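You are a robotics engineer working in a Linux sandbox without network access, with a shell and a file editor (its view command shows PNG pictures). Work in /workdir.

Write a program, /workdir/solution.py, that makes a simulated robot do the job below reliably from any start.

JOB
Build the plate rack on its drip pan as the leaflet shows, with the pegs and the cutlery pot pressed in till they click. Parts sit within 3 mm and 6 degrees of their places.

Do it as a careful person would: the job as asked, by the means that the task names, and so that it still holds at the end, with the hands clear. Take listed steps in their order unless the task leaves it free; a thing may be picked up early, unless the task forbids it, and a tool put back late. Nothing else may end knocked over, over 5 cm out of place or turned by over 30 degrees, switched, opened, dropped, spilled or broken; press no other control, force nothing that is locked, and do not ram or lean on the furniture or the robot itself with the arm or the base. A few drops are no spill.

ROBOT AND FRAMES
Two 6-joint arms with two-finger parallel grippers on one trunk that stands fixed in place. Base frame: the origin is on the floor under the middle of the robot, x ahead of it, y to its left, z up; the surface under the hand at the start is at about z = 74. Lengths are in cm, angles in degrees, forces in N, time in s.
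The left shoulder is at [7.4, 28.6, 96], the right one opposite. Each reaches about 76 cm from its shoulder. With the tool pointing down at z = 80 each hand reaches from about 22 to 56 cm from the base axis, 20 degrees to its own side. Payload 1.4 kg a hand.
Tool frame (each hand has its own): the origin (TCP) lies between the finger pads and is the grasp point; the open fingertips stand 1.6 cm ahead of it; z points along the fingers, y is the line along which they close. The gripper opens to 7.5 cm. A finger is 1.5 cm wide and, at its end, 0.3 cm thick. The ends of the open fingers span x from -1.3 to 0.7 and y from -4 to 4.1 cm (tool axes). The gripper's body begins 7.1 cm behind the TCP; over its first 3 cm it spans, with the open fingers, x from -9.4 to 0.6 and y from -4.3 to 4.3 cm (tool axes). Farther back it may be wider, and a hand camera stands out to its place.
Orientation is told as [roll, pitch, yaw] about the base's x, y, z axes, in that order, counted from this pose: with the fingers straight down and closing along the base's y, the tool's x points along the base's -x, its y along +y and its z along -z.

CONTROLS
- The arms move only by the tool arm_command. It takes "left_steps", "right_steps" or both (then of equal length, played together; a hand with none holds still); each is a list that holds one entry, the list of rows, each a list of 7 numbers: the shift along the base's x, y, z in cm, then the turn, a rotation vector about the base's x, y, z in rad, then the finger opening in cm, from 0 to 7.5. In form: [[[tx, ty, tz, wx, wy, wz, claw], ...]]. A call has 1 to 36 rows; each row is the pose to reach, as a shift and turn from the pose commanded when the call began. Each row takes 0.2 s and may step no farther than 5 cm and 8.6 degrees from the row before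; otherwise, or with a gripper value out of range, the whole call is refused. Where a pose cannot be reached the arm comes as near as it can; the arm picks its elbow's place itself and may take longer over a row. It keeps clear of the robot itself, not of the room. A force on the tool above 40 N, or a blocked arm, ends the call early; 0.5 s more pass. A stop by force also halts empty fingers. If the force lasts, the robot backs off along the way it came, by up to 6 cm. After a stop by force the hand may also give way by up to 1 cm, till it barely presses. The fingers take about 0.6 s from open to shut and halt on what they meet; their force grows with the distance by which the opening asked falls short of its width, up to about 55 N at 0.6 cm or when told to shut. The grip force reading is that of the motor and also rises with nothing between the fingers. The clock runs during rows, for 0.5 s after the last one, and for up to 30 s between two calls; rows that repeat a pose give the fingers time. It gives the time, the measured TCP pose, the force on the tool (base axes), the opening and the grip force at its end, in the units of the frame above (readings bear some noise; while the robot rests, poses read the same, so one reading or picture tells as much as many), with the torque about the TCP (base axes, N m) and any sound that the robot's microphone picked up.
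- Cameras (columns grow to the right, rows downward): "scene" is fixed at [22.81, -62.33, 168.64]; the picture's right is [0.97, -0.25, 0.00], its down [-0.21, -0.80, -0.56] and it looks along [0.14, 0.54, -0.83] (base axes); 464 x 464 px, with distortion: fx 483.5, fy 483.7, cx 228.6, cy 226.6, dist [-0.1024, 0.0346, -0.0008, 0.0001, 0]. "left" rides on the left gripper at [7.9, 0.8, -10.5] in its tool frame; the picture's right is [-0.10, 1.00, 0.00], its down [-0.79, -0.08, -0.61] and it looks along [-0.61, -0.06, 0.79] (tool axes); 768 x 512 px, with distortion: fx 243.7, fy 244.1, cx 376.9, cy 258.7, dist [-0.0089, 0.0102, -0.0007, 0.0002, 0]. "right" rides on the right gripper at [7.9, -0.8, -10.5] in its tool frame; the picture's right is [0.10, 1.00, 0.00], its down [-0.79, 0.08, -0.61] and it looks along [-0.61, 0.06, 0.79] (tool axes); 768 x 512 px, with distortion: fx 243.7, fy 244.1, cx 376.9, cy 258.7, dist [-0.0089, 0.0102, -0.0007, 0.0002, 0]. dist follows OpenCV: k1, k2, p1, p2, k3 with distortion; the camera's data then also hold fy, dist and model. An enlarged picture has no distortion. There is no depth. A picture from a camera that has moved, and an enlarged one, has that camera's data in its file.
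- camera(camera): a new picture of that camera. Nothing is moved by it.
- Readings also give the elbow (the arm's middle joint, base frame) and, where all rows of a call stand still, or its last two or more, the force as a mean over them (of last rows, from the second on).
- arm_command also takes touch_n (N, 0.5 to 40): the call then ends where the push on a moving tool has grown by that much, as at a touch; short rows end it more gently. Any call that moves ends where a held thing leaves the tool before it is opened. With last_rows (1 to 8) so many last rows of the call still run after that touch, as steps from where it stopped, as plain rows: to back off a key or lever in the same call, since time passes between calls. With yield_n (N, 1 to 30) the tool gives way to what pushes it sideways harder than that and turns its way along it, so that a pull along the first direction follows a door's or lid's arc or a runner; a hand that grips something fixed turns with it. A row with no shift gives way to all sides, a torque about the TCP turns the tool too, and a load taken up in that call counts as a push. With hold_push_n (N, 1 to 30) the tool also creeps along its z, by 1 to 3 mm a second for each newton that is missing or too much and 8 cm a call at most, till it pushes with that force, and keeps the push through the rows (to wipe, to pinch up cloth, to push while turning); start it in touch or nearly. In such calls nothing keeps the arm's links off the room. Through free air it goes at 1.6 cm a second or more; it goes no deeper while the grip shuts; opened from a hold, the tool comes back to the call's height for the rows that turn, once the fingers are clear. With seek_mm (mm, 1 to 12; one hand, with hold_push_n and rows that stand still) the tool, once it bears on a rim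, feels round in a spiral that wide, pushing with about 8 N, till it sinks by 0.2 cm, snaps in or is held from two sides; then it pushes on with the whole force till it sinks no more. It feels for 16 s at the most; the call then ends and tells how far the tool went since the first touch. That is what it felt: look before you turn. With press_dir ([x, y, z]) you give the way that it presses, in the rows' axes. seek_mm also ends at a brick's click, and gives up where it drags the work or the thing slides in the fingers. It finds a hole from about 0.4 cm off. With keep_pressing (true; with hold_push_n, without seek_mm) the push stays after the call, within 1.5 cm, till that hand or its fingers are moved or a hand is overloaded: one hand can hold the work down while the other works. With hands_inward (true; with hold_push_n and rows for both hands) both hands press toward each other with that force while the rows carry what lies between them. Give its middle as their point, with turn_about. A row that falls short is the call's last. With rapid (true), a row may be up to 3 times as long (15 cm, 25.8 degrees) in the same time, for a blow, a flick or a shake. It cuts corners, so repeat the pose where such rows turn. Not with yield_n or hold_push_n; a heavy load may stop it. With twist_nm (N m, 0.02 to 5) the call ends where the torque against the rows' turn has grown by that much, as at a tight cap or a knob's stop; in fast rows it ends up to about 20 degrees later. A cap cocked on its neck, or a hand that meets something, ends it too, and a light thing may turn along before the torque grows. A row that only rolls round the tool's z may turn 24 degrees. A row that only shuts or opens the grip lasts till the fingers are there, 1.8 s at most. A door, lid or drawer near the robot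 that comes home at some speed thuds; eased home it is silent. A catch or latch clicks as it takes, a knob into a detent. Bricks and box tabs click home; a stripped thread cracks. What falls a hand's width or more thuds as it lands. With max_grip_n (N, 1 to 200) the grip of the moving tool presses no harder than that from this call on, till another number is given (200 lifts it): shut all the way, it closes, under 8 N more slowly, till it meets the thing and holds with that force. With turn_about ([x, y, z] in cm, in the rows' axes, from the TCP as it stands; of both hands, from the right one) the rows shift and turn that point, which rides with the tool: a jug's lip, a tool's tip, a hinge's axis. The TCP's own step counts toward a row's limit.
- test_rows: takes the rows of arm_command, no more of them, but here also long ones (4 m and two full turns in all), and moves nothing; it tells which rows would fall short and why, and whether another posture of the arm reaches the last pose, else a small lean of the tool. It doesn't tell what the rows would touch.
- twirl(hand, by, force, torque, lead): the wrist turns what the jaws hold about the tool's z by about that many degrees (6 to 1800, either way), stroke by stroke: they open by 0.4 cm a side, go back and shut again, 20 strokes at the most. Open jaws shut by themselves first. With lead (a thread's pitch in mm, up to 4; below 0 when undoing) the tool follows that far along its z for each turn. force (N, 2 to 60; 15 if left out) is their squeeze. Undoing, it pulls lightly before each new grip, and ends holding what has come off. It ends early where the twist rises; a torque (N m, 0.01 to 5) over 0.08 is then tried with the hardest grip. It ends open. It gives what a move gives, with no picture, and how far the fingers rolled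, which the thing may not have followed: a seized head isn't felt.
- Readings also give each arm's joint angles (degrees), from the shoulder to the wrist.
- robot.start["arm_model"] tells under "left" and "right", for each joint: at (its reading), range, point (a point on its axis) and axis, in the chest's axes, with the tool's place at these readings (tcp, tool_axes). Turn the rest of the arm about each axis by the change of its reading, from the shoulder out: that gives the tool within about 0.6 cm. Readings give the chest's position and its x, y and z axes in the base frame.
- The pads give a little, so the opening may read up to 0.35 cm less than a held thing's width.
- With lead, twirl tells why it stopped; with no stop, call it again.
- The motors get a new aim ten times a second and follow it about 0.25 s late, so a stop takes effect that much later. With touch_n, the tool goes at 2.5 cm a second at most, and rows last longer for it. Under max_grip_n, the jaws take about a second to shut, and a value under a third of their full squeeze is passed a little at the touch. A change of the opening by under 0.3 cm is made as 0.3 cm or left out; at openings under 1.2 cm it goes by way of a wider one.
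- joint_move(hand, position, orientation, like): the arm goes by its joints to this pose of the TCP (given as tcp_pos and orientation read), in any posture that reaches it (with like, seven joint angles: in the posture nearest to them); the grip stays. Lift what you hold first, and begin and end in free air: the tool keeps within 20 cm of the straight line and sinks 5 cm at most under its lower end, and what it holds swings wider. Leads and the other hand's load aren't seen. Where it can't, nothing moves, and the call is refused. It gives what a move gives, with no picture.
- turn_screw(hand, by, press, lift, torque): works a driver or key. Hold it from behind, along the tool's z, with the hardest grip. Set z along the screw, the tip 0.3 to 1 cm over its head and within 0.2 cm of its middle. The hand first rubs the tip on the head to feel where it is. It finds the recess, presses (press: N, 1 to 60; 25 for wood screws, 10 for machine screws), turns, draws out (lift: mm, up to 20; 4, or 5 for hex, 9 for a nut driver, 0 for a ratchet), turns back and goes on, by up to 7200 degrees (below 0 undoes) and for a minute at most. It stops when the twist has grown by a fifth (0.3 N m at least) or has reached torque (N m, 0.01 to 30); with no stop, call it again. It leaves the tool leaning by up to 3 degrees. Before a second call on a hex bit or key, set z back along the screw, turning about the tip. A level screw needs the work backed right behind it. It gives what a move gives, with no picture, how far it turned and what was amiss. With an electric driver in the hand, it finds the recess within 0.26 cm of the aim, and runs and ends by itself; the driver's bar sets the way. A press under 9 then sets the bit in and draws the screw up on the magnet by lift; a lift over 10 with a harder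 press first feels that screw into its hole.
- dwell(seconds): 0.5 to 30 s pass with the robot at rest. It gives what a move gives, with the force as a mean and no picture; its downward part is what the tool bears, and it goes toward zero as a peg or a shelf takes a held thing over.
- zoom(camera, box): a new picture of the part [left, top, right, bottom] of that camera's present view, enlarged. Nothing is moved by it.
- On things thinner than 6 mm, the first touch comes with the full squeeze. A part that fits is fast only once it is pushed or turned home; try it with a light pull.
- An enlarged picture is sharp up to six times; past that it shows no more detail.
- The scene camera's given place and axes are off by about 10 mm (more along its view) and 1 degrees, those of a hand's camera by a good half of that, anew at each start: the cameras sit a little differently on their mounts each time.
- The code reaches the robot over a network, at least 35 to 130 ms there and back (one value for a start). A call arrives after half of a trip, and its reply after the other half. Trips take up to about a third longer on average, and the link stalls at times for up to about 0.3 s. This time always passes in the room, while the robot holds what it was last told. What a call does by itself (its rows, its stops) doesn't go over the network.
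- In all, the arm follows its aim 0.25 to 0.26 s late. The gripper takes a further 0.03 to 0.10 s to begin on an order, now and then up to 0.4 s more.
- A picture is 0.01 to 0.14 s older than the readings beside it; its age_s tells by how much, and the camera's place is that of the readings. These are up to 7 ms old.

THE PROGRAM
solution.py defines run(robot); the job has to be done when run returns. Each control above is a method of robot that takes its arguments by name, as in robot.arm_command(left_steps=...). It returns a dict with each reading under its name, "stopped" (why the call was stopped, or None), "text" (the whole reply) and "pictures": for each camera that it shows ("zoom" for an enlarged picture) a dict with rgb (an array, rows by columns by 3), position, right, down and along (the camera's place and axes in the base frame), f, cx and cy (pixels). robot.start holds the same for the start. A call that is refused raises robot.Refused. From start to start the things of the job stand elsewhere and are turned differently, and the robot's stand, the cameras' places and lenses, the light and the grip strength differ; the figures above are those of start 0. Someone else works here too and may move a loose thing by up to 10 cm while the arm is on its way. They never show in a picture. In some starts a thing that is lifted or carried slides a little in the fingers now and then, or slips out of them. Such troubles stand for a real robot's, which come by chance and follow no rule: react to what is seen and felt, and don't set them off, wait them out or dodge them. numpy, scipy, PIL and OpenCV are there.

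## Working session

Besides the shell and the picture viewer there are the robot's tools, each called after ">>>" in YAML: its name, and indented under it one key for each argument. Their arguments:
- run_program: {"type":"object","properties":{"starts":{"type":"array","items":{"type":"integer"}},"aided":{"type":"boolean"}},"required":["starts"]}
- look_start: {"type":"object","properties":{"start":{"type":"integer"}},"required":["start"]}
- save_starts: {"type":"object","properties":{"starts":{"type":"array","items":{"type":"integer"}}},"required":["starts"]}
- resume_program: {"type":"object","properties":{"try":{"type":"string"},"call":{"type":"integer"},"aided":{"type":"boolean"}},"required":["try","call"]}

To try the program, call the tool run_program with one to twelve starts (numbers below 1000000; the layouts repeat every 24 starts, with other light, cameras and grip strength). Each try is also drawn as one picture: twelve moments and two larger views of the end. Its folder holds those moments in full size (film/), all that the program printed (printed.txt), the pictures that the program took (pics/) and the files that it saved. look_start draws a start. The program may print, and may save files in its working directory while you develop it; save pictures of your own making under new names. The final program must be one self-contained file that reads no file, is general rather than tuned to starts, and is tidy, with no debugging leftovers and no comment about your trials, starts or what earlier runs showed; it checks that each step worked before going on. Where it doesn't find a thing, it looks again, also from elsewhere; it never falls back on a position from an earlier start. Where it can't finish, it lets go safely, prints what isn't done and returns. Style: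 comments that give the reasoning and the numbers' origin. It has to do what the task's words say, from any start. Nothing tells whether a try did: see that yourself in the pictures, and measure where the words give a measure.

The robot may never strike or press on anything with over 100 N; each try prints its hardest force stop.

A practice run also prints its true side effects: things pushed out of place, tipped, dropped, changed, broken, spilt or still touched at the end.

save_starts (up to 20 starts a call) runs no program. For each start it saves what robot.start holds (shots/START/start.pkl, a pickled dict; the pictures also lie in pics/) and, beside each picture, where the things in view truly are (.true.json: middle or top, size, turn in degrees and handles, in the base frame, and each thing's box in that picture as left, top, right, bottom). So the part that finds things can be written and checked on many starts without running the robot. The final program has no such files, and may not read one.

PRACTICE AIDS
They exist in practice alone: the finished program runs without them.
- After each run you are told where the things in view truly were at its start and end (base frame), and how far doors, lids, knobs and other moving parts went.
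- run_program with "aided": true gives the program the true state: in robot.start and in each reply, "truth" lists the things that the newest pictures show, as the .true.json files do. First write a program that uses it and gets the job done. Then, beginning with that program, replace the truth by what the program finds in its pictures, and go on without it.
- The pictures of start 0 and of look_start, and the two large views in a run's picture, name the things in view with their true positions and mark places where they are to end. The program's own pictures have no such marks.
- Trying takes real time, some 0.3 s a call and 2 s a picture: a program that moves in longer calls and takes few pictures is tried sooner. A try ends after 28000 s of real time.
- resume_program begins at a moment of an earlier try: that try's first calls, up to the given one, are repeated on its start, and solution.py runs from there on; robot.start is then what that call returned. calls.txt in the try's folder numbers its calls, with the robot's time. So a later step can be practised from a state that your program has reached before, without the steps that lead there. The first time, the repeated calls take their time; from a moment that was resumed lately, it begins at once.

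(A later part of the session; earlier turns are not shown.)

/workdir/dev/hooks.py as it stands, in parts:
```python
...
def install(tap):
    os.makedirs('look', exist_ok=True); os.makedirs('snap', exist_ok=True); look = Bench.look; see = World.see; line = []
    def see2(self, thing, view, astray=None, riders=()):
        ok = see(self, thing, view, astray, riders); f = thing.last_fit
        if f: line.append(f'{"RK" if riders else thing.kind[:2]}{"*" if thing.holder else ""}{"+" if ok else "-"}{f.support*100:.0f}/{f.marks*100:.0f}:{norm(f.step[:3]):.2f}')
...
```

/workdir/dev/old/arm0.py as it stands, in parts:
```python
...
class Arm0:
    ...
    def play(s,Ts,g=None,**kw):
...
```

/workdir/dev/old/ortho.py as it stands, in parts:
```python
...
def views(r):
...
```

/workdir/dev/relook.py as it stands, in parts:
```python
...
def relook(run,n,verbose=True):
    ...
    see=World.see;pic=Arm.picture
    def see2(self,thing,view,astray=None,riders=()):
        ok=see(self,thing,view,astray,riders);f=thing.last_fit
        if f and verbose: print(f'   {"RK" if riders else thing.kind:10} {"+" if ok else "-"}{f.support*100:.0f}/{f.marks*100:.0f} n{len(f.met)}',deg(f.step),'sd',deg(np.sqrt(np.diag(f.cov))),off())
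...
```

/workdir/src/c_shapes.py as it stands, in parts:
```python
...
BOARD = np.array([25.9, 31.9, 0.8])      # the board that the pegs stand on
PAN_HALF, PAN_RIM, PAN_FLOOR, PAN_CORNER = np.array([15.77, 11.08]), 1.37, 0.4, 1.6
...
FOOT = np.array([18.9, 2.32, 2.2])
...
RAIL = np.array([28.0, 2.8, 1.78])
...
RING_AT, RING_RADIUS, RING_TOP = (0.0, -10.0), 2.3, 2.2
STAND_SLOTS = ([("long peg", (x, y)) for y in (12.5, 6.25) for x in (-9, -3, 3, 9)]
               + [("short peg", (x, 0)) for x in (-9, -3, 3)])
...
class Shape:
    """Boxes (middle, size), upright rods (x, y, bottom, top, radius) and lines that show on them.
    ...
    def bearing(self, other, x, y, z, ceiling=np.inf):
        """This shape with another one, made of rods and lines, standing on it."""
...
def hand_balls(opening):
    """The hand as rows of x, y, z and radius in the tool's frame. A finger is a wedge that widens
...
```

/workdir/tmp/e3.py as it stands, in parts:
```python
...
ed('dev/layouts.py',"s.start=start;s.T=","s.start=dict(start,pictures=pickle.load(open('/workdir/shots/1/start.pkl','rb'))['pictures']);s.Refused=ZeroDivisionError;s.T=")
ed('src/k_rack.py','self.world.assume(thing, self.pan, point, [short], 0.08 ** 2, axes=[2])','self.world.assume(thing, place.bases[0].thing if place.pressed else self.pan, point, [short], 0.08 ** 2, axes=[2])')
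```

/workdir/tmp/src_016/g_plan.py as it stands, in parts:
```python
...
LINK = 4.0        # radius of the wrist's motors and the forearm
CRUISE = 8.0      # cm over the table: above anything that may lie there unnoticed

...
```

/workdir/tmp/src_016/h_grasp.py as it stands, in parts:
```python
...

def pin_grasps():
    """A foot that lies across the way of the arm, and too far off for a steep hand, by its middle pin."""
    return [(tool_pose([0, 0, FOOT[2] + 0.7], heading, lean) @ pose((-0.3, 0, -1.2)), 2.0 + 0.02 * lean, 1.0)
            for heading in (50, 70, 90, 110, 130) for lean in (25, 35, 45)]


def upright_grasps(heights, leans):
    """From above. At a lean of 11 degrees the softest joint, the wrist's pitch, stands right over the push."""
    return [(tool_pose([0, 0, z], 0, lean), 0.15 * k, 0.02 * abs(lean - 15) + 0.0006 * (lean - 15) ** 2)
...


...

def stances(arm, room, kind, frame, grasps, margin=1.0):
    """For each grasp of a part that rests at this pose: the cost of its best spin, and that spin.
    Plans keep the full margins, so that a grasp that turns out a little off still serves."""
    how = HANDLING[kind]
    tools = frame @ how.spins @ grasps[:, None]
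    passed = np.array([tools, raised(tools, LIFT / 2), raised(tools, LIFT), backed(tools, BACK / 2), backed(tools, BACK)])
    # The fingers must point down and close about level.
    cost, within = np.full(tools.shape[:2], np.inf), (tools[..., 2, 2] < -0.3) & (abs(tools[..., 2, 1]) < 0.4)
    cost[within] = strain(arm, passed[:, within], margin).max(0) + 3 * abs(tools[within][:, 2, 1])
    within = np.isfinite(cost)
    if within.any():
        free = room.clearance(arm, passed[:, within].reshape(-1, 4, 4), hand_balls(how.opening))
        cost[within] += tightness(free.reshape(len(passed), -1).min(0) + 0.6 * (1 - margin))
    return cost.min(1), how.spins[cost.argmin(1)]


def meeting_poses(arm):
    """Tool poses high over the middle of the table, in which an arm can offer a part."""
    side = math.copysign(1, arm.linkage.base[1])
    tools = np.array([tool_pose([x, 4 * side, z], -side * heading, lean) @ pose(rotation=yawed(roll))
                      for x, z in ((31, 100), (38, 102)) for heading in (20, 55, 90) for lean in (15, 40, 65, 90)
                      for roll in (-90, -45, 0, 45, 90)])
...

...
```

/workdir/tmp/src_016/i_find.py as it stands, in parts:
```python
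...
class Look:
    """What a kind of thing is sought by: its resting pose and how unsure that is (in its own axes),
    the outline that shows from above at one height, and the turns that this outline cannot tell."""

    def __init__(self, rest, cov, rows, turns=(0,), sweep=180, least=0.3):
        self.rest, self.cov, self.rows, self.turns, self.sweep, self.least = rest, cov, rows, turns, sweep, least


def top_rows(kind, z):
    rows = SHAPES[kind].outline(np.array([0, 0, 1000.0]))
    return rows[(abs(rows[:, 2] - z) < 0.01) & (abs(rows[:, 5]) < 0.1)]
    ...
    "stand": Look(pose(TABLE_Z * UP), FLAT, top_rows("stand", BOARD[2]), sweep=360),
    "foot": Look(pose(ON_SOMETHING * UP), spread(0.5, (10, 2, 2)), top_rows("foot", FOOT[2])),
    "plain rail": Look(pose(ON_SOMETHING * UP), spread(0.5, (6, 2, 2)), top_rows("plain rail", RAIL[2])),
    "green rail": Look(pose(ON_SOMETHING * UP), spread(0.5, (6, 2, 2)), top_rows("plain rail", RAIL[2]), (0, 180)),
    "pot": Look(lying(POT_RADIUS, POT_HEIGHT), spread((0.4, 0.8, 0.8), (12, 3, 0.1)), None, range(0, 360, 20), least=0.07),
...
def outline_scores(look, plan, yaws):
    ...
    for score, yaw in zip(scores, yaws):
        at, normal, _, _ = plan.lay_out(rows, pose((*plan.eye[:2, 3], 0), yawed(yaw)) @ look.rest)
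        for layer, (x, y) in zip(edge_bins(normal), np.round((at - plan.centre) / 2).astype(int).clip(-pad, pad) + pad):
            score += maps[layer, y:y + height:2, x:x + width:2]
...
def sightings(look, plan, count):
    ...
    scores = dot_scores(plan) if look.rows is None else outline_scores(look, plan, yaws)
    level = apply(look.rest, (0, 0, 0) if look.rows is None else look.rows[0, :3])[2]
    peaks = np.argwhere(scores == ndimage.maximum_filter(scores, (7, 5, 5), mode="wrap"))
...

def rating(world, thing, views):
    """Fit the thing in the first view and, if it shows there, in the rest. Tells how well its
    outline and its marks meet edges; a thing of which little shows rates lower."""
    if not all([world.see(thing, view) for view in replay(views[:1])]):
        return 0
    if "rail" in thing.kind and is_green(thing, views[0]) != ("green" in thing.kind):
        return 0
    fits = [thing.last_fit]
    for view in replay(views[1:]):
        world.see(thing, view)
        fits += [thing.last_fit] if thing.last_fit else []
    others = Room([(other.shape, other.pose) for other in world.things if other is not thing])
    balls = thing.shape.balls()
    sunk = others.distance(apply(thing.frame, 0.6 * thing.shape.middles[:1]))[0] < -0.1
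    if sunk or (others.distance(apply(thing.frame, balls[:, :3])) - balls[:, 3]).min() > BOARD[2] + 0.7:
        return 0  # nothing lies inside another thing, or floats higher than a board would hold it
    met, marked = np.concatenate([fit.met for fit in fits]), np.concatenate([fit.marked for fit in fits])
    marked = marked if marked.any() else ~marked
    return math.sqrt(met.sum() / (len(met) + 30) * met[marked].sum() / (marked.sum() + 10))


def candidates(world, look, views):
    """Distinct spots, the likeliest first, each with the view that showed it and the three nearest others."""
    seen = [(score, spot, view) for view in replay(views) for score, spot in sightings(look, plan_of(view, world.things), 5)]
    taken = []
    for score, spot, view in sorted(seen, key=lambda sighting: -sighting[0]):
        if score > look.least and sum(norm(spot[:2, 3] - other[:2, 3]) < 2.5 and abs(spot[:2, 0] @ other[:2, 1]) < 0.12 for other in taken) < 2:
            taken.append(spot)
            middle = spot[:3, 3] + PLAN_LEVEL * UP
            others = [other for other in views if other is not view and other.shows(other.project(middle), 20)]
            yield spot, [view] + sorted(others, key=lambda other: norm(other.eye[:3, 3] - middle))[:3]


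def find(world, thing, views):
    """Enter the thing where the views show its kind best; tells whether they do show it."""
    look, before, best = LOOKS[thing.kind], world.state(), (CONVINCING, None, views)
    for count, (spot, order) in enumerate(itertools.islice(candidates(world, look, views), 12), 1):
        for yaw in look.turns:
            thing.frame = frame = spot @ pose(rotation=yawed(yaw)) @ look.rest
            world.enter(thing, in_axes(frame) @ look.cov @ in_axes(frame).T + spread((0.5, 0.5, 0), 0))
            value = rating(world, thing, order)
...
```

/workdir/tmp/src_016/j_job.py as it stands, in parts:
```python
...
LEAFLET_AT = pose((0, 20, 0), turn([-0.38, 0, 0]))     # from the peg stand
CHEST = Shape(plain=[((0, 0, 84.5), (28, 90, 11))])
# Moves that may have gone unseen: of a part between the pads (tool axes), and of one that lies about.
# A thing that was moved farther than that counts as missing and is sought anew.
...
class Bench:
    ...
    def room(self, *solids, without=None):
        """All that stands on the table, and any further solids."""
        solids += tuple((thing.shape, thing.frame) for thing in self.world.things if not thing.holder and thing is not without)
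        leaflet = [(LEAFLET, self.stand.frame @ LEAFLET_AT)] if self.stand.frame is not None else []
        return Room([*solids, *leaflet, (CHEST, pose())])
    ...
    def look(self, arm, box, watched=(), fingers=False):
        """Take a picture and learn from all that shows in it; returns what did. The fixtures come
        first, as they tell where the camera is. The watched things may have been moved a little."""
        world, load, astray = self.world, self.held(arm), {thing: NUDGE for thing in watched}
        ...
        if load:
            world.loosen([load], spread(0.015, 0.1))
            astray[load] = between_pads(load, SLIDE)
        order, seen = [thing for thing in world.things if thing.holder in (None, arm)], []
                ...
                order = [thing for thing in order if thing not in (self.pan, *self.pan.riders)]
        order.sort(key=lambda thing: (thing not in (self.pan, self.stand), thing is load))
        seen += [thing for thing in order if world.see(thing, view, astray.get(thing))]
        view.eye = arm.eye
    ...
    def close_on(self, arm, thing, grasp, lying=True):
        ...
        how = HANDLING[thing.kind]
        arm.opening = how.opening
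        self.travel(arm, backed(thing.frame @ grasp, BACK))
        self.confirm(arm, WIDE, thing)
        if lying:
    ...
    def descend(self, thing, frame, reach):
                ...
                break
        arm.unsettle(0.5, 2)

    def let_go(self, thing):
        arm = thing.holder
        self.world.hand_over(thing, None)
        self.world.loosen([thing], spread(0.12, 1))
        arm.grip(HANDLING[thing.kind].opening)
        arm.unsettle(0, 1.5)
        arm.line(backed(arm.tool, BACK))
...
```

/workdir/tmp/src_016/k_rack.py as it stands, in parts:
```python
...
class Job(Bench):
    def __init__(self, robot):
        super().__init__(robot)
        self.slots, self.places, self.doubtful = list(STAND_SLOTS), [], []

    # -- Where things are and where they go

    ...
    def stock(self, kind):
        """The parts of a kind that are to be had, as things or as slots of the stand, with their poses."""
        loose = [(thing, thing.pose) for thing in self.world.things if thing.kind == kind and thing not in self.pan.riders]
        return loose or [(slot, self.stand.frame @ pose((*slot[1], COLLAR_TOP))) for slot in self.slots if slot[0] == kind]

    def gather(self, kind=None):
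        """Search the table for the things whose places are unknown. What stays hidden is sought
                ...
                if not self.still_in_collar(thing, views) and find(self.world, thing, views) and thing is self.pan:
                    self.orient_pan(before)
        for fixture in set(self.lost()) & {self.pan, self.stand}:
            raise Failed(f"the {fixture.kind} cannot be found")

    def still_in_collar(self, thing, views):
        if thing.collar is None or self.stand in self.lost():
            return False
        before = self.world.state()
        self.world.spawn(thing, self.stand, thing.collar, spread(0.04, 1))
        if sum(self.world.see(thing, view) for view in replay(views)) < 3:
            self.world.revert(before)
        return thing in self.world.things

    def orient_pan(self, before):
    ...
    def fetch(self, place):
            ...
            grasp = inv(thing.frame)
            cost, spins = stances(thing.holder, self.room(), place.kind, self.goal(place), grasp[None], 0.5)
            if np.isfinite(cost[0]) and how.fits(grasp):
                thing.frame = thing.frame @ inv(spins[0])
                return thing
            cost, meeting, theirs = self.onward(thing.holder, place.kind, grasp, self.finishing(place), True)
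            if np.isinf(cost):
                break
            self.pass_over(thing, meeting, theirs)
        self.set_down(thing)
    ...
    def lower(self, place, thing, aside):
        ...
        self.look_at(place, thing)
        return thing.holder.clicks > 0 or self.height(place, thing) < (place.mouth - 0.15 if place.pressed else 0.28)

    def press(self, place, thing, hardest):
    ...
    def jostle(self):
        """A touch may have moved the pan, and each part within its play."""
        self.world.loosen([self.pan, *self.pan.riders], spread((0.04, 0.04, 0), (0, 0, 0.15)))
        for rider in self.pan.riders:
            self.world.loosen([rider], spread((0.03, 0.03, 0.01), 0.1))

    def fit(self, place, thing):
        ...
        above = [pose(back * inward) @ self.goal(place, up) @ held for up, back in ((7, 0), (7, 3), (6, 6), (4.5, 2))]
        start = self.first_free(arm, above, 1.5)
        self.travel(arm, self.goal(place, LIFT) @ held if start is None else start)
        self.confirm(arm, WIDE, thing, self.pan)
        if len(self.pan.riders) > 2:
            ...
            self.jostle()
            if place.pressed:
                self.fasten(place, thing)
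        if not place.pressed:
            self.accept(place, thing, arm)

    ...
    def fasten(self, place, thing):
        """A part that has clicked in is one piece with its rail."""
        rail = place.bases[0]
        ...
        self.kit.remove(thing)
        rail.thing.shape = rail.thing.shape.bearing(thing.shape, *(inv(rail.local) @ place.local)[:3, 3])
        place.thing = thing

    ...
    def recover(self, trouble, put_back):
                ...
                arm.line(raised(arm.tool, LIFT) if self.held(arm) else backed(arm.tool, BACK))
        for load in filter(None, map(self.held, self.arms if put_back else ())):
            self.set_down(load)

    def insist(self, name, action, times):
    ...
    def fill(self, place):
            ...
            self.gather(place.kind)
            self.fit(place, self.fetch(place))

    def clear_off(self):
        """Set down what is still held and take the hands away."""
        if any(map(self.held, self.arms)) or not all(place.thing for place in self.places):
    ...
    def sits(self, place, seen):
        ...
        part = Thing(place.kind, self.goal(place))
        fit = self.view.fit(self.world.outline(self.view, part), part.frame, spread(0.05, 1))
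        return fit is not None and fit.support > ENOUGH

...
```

```bash
cd /workdir/tmp && cat > e2.py <<'E'
from ed import *
# ---- plan / grasp
ed('src/g_plan.py','''CRUISE = 8.0 ''','''# The robot's chest plate and the posts of its arms. The controller stops a hand 1 to 3.5 cm short of the plate.
PLATE = Shape(plain=[((0, 0, 78.7), (32.2, 90, 2.6))])
CHEST = Shape(rods=[(6, y, 80, 100, 5.5) for y in (-30, 30)], plain=PLATE.plain)
KEEP_OUT = 3.5
CRUISE = 8.0 ''')
s=open('/workdir/src/g_plan.py').read();l=[x for x in s.split('\n') if x.startswith('CRUISE')][0]
s=s.replace(l+'\n','').replace('# The robot\'s chest plate',l+'\n# The robot\'s chest plate');open('/workdir/src/g_plan.py','w').write(s)
cut('src/h_grasp.py','def pin_grasps():','def upright_grasps','''def pin_grasps():
    """A foot that lies across the way of the arm, too far off for a steep hand or too near the chest, by a pin."""
    return [(tool_pose([x, 0, FOOT[2] + 0.7], heading, lean) @ pose((-0.3, 0, -1.2)),
             2.0 + 0.02 * abs(lean) + 0.2 * abs(x), 1.0 + 0.1 * abs(x))
            for x in PIN_X for heading in (60, 90, 120) for lean in (-10, 5, 25, 35, 45)]


''')
cut('src/h_grasp.py','def stances(arm','def meeting_poses','''def stances(arm, room, kind, frame, grasps, margin=1.0):
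    """For each grasp of a part that rests at this pose: the cost of its best spin, and that spin.
    Plans keep the full margins, so that a grasp that turns out a little off still serves."""
    how = HANDLING[kind]
    tools, hand = frame @ how.spins @ grasps[:, None], hand_balls(how.opening)
    passed = np.array([tools, raised(tools, LIFT / 2), raised(tools, LIFT), backed(tools, BACK / 2), backed(tools, BACK)])
    # The fingers must point down and close about level.
    cost, within = np.full(tools.shape[:2], np.inf), (tools[..., 2, 2] < -0.3) & (abs(tools[..., 2, 1]) < 0.5)
    cost[within] = strain(arm, passed[:, within], margin).max(0) + 3 * abs(tools[within][:, 2, 1])
    within = np.isfinite(cost)
    if within.any():
        free = room.clearance(arm, passed[:, within].reshape(-1, 4, 4), hand).reshape(len(passed), -1).min(0)
        to_chest = (PLATE.distance(riding(tools[within], hand).reshape(-1, 3)).reshape(len(free), -1) - hand[:, 3]).min(1)
        cost[within] += tightness(free + 0.6 * (1 - margin)) + 4 * np.maximum(0, KEEP_OUT - to_chest)
        for tried in arm.tried:  # what failed once is shunned, within about 2 cm and 12 degrees
            off = (tools[within] - tried)[:, :3] / [0.3, 0.3, 0.3, 2]
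            cost[within] += 1.5 * np.exp(-(off ** 2).sum((1, 2)))
    return cost.min(1), how.spins[cost.argmin(1)]


''')
# ---- find
ed('src/i_find.py',
'''    the outline that shows from above at one height, and the turns that this outline cannot tell."""

    def __init__(self, rest, cov, rows, turns=(0,), sweep=180, least=0.3):
        self.rest, self.cov, self.rows, self.turns, self.sweep, self.least = rest, cov, rows, turns, sweep, least
''','''    the outline that shows from above at one height, and the turns that this outline cannot tell.
    A bar that lies along the edge of a board is rolled by about `roll` degrees either way."""

    def __init__(self, rest, cov, rows, turns=(0,), roll=0, sweep=180, least=0.3):
        self.cov, self.rows, self.turns, self.sweep, self.least = cov, rows, turns, sweep, least
        self.rests = [rest] + [rest @ pose(1.5 * UP, turn([math.radians(side * roll), 0, 0])) @ pose(-1.5 * UP)
                               for side in (-1, 1) if roll]
''',
'''top_rows("foot", FOOT[2])),''','''top_rows("foot", FOOT[2]), roll=22),''',
'''top_rows("plain rail", RAIL[2])),''','''top_rows("plain rail", RAIL[2]), roll=16),''',
'''top_rows("plain rail", RAIL[2]), (0, 180)),''','''top_rows("plain rail", RAIL[2]), (0, 180), roll=16),''',
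'''yawed(yaw)) @ look.rest)
        for layer''','''yawed(yaw)) @ look.rests[0])
        for layer''',
'''apply(look.rest, (0, 0, 0)''','''apply(look.rests[0], (0, 0, 0)''')
cut('src/i_find.py','def rating(world',None,'''def rating(world, thing, views):
    """Fit the thing in the first view and, if it shows there, in the next three. Tells how well its outline
    and its marks meet edges; a thing of which little shows rates lower. The other views have to agree."""
    if not all([world.see(thing, view, firm=True) for view in replay(views[:1])]):
        return 0
    if "rail" in thing.kind and is_green(thing, views[0]) != ("green" in thing.kind):
        return 0
    first = thing.last_fit
    fits = [(True, first)] + [(world.see(thing, view, firm=True), thing.last_fit) for view in replay(views[1:4])]
    others = Room([(other.shape, other.pose) for other in world.things if other is not thing])
    balls = thing.shape.balls()
    sunk = others.distance(apply(thing.frame, 0.6 * thing.shape.middles[:1]))[0] < -0.1
    if sunk or (others.distance(apply(thing.frame, balls[:, :3])) - balls[:, 3]).min() > BOARD[2] + 0.7:
        return 0  # nothing lies inside another thing, or floats higher than a board would hold it
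    met, marked = np.hstack([[fit.met, fit.marked] for _, fit in fits if fit])
    marked = marked if marked.any() else 1 - marked
    value = math.sqrt(met.sum() / (len(met) + 30) * (met @ marked) / (marked.sum() + 10))
    if value > CONVINCING:
        fits += [(world.see(thing, view, firm=True), thing.last_fit) for view in replay(views[4:])]
    return value * (np.mean([shown for shown, fit in fits if fit]) > 0.45)


def candidates(world, look, views):
    """Distinct spots, the likeliest first, each with the view that showed it and the others, the nearest first."""
    seen = [(score, spot, view) for view in replay(views) for score, spot in sightings(look, plan_of(view, world.things), 5)]
    taken = []
    for score, spot, view in sorted(seen, key=lambda sighting: -sighting[0]):
        if score > look.least and sum(norm(spot[:2, 3] - other[:2, 3]) < 2.5 and abs(spot[:2, 0] @ other[:2, 1]) < 0.12 for other in taken) < 2:
            taken.append(spot)
            middle = spot[:3, 3] + PLAN_LEVEL * UP
            yield spot, sorted(views, key=lambda other: (other is not view, not other.shows(other.project(middle), 20),
                                                         norm(other.eye[:3, 3] - middle)))


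def find(world, thing, views):
    """Enter the thing where the views show its kind best; tells whether they do show it."""
    look, before, last = LOOKS[thing.kind], world.state(), thing.frame
    spots, best, state = list(itertools.islice(candidates(world, look, views), 12)), CONVINCING, None
    for rest in look.rests:
        for count, ((spot, order), yaw) in enumerate(itertools.product(spots, look.turns), 1):
            thing.frame = frame = spot @ pose(rotation=yawed(yaw)) @ rest
            world.enter(thing, in_axes(frame) @ look.cov @ in_axes(frame).T + spread((0.5, 0.5, 0), 0))
            value = rating(world, thing, order)
            if value > best:
                best, state = value, world.state()
            world.revert(before)
            if state and count >= 6 and yaw == look.turns[-1]:
                break
        if best > PLAIN:
            break
    thing.frame = last
    world.revert(state or before)
    return state is not None


def review(world, views):
    """Go over the views twice more with open mind. The first of them were read with the arms' errors
    still unknown, and an edge that was mistaken then would otherwise hold the filter off the truth."""
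    for _ in range(2):
        for arm in {view.arm for view in views}:
            joints = arm.slot[:MOUNT.start]
            world.cov[np.ix_(joints, joints)] += ARM_PRIOR[:MOUNT.start, :MOUNT.start] / 4
        for thing in world.things:
            world.loosen([thing], LOOKS[thing.kind].cov / 4)
        for view in replay(views):
            for thing in world.things:
                world.see(thing, view, firm=True)
''')
# ---- bench
ed('src/j_job.py','''CHEST = Shape(plain=[((0, 0, 84.5), (28, 90, 11))])
''','',
'''        """All that stands on the table, and any further solids."""
        solids += tuple((thing.shape, thing.frame) for thing in self.world.things if not thing.holder and thing is not without)
''','''        """All that stands on the table, and any further solids. A fixture that is being sought still counts where it was."""
        things = dict.fromkeys([*self.world.things, self.stand, self.pan, *self.pan.riders])
        solids += tuple((thing.shape, thing.frame) for thing in things
                        if thing.frame is not None and not thing.holder and thing is not without)
''',
'''        """Take a picture and learn from all that shows in it; returns what did. The fixtures come
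        first, as they tell where the camera is. The watched things may have been moved a little."""''',
'''        """Take a picture and learn from all that shows in it; returns what did. The rack and the fixtures
        come first, as they tell where the camera is. The watched things may have been moved a little."""''',
'''            world.loosen([load], spread(0.015, 0.1))
''','',
'''        order.sort(key=lambda thing: (thing not in (self.pan, self.stand), thing is load))
''','''        first = [*reversed(self.pan.riders), self.pan, self.stand]
        order.sort(key=lambda thing: first.index(thing) if thing in first else len(first) + (thing is load))
''',
'''        arm.opening = how.opening
        self.travel''','''        arm.opening = how.opening
        arm.tried.append(thing.frame @ grasp)
        self.travel''',
'''        arm.unsettle(0.5, 2)

    def let_go(self, thing):
        arm = thing.holder
''','''        arm.unsettle(0.5, 2)
        self.world.loosen([thing], between_pads(thing, spread(0.03, 0.2)))

    def let_go(self, thing):
        arm = thing.holder
        if norm(gap(arm.aim, arm.read)[:3]) > 0.25:
            arm.steer(arm.tool, free=False)  # a hand that still pushes would drop as it opens
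''')
# ---- job
ed('src/k_rack.py',
'''        self.slots, self.places, self.doubtful = list(STAND_SLOTS), [], []
''','''        self.slots, self.places, self.doubtful = list(STAND_SLOTS), [], []
        self.kit[-1].collar = pose((*RING_AT, RING_TOP))
''',
'''        """The parts of a kind that are to be had, as things or as slots of the stand, with their poses."""
        loose = [(thing, thing.pose) for thing in self.world.things if thing.kind == kind and thing not in self.pan.riders]
        return loose or [''','''        """The parts of a kind that are to be had, as things or as slots of the stand, with their poses.
        One that lies loose on the pan is in the way, so it has to be the next."""
        loose = [(thing, thing.pose) for thing in self.world.things if thing.kind == kind and thing not in self.pan.riders]
        on_pan = [(thing, frame) for thing, frame in loose if (abs((inv(self.pan.frame) @ frame)[:2, 3]) < PAN_HALF).all()]
        return on_pan or loose or [''',
'''                    self.orient_pan(before)
''','''                    self.orient_pan(before)
                if thing is self.stand and before is None:
                    review(self.world, views)
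''',
'''        if thing.collar is None or self.stand in self.lost():
            return False
        before = self.world.state()
        self.world.spawn(thing, self.stand, thing.collar, spread(0.04, 1))
        if sum(self.world.see(thing, view) for view in replay(views)) < 3:
            self.world.revert(before)
''','''        if thing.collar is None or self.stand in self.lost():
            return False
        before = self.world.state()
        self.world.spawn(thing, self.stand, thing.collar, spread(0.04, 1))
        shown = [(self.world.see(thing, view, firm=True), thing.last_fit is not None) for view in replay(views)]
        if sum(seen for seen, _ in shown) < max(3, sum(expected for _, expected in shown) / 2):
            self.world.revert(before)
''',
'''            cost, spins = stances(thing.holder, self.room(), place.kind, self.goal(place), grasp[None], 0.5)
            if np.isfinite(cost[0]) and how.fits(grasp):
                thing.frame = thing.frame @ inv(spins[0])
                return thing
            cost, meeting, theirs = self.onward(thing.holder, place.kind, grasp, self.finishing(place), True)
            if np.isinf(cost):
                break
''','''            (cost,), (spin,) = stances(thing.holder, self.room(), place.kind, self.goal(place), grasp[None], 0.5)
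            cost, passed = cost if how.fits(grasp) else np.inf, np.inf
            if cost > 2 * HAND_OVER:
                passed, meeting, theirs = self.onward(thing.holder, place.kind, grasp, self.finishing(place), np.isinf(cost))
            if cost < passed:
                thing.frame = thing.frame @ inv(spin)
                return thing
            if np.isinf(passed):
                break
''',
'''        return thing.holder.clicks > 0 or self.height(place, thing) < (place.mouth - 0.15 if place.pressed else 0.28)
''','''        if place.pressed:
            return thing.holder.clicks > 0 or self.height(place, thing) < place.mouth - 0.15
        return abs(self.offsets(place, thing)[:, 2]).max() < 0.28
''',
'''        """A touch may have moved the pan, and each part within its play."""
        self.world.loosen([self.pan, *self.pan.riders], spread((0.04, 0.04, 0), (0, 0, 0.15)))
        for rider in self.pan.riders:
            self.world.loosen([rider], spread((0.03, 0.03, 0.01), 0.1))
''','''        """A touch may have moved the pan, the rack in its pockets, and each part within its play."""
        self.world.loosen([self.pan, *self.pan.riders], spread((0.04, 0.04, 0), (0, 0, 0.15)))
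        if self.pan.riders:
            self.world.loosen(self.pan.riders, spread((0.06, 0.06, 0), (0, 0, 0.15)))
        for rider in self.pan.riders:
            self.world.loosen([rider], spread((0.025, 0.025, 0.01), 0.08))
''',
'''        start = self.first_free(arm, above, 1.5)
''','''        start = self.first_free(arm, above, 1.5)
        arm.tried.append(self.goal(place) @ held)
''',
'''        rail.thing.shape = rail.thing.shape.bearing(thing.shape, *(inv(rail.local) @ place.local)[:3, 3])
''','''        rail.thing.shape = rail.thing.shape.bearing(thing.shape, *(inv(rail.local) @ place.local)[:3, 3], RAIL[2] + 2)
''',
'''        """A part that has clicked in is one piece with its rail."""''',
'''        """A part that has clicked in is one piece with its rail. It may lean a few degrees, so only its foot is looked for."""''',
'''        for load in filter(None, map(self.held, self.arms if put_back else ())):
            self.set_down(load)
''','''        for load in filter(None, map(self.held, self.arms if put_back else ())):
            self.set_down(load)
''',
'''            self.fit(place, self.fetch(place))
''','''            self.fit(place, self.fetch(place))
        for arm in self.arms:
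            arm.tried = []
''',
'''spread(0.05, 1))
        return fit is not None''','''spread(0.05, 2))
        return fit is not None''')
E
python e2.py && cd .. && sed -i 's/def see2(self, thing, view, astray=None, riders=()):/def see2(self, thing, view, astray=None, riders=(), firm=False):/; s/ok = see(self, thing, view, astray, riders); f/ok = see(self, thing, view, astray, riders, firm); f/; s/:{norm(f.step\[:3\]):.2f}'"'"')$/:{norm(f.step[:3]):.2f}{"!" if f.surprise > GATE else ""}'"'"')/' dev/hooks.py && sed -i 's/def see2(self,thing,view,astray=None,riders=()):/def see2(self,thing,view,astray=None,riders=(),firm=False):/; s/ok=see(self,thing,view,astray,riders)/ok=see(self,thing,view,astray,riders,firm)/' dev/relook.py dev/resurvey.py && grep -n "see2" -A2 dev/hooks.py | head -5; python dev/build.py dev
```

```text
50:    def see2(self, thing, view, astray=None, riders=(), firm=False):
51-        ok = see(self, thing, view, astray, riders, firm); f = thing.last_fit
52-        if f: line.append(f'{"RK" if riders else thing.kind[:2]}{"*" if thing.holder else ""}{"+" if ok else "-"}{f.support*100:.0f}/{f.marks*100:.0f}:{norm(f.step[:3]):.2f}{"!" if f.surprise > GATE else ""}')
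--
61:    Bench.look = look2; World.see = see2
dev 2144 lines {}
```

```bash
cd /workdir; ls; wc -l src/*; ls dev runs | head -100
```

```text
dev
pics
runs
shots
solution.py
src
start0
tmp
   104 src/a_geom.py
    87 src/b_kin.py
   224 src/c_shapes.py
   175 src/d_view.py
   196 src/e_world.py
   194 src/f_arm.py
    92 src/g_plan.py
   132 src/h_grasp.py
   191 src/i_find.py
   252 src/j_job.py
   377 src/k_rack.py
  2024 total
dev:
__pycache__
build.py
calls.py
crop.py
dbg.py
exp_build1.py
exp_press1.py
exp_step.py
exp_survey.py
harness.py
hooks.py
layouts.py
lg
lib.py
mont.py
old
passes.py
pegerr.py
relook.py
resurvey.py
scan.py
surv.py
t_find.py

runs:
002_start1
003_start0
004_start0
005_start1
005_start5
006_start0
006_start1
006_start2
006_start4
006_start8
006_start9
007_start8
008_start8
009_start4
010_start1
011_start1
012_start1
013_start0
013_start1
013_start10
013_start11
013_start2
013_start3
013_start4
013_start5
013_start6
013_start7
013_start8
013_start9
014_start1
014_start2
014_start4
015_start1
015_start2
015_start4
016_start0
016_start3
016_start5
016_start7
016_start8
016_start9
017_start9
018_start9
019_start9
020_start5
```

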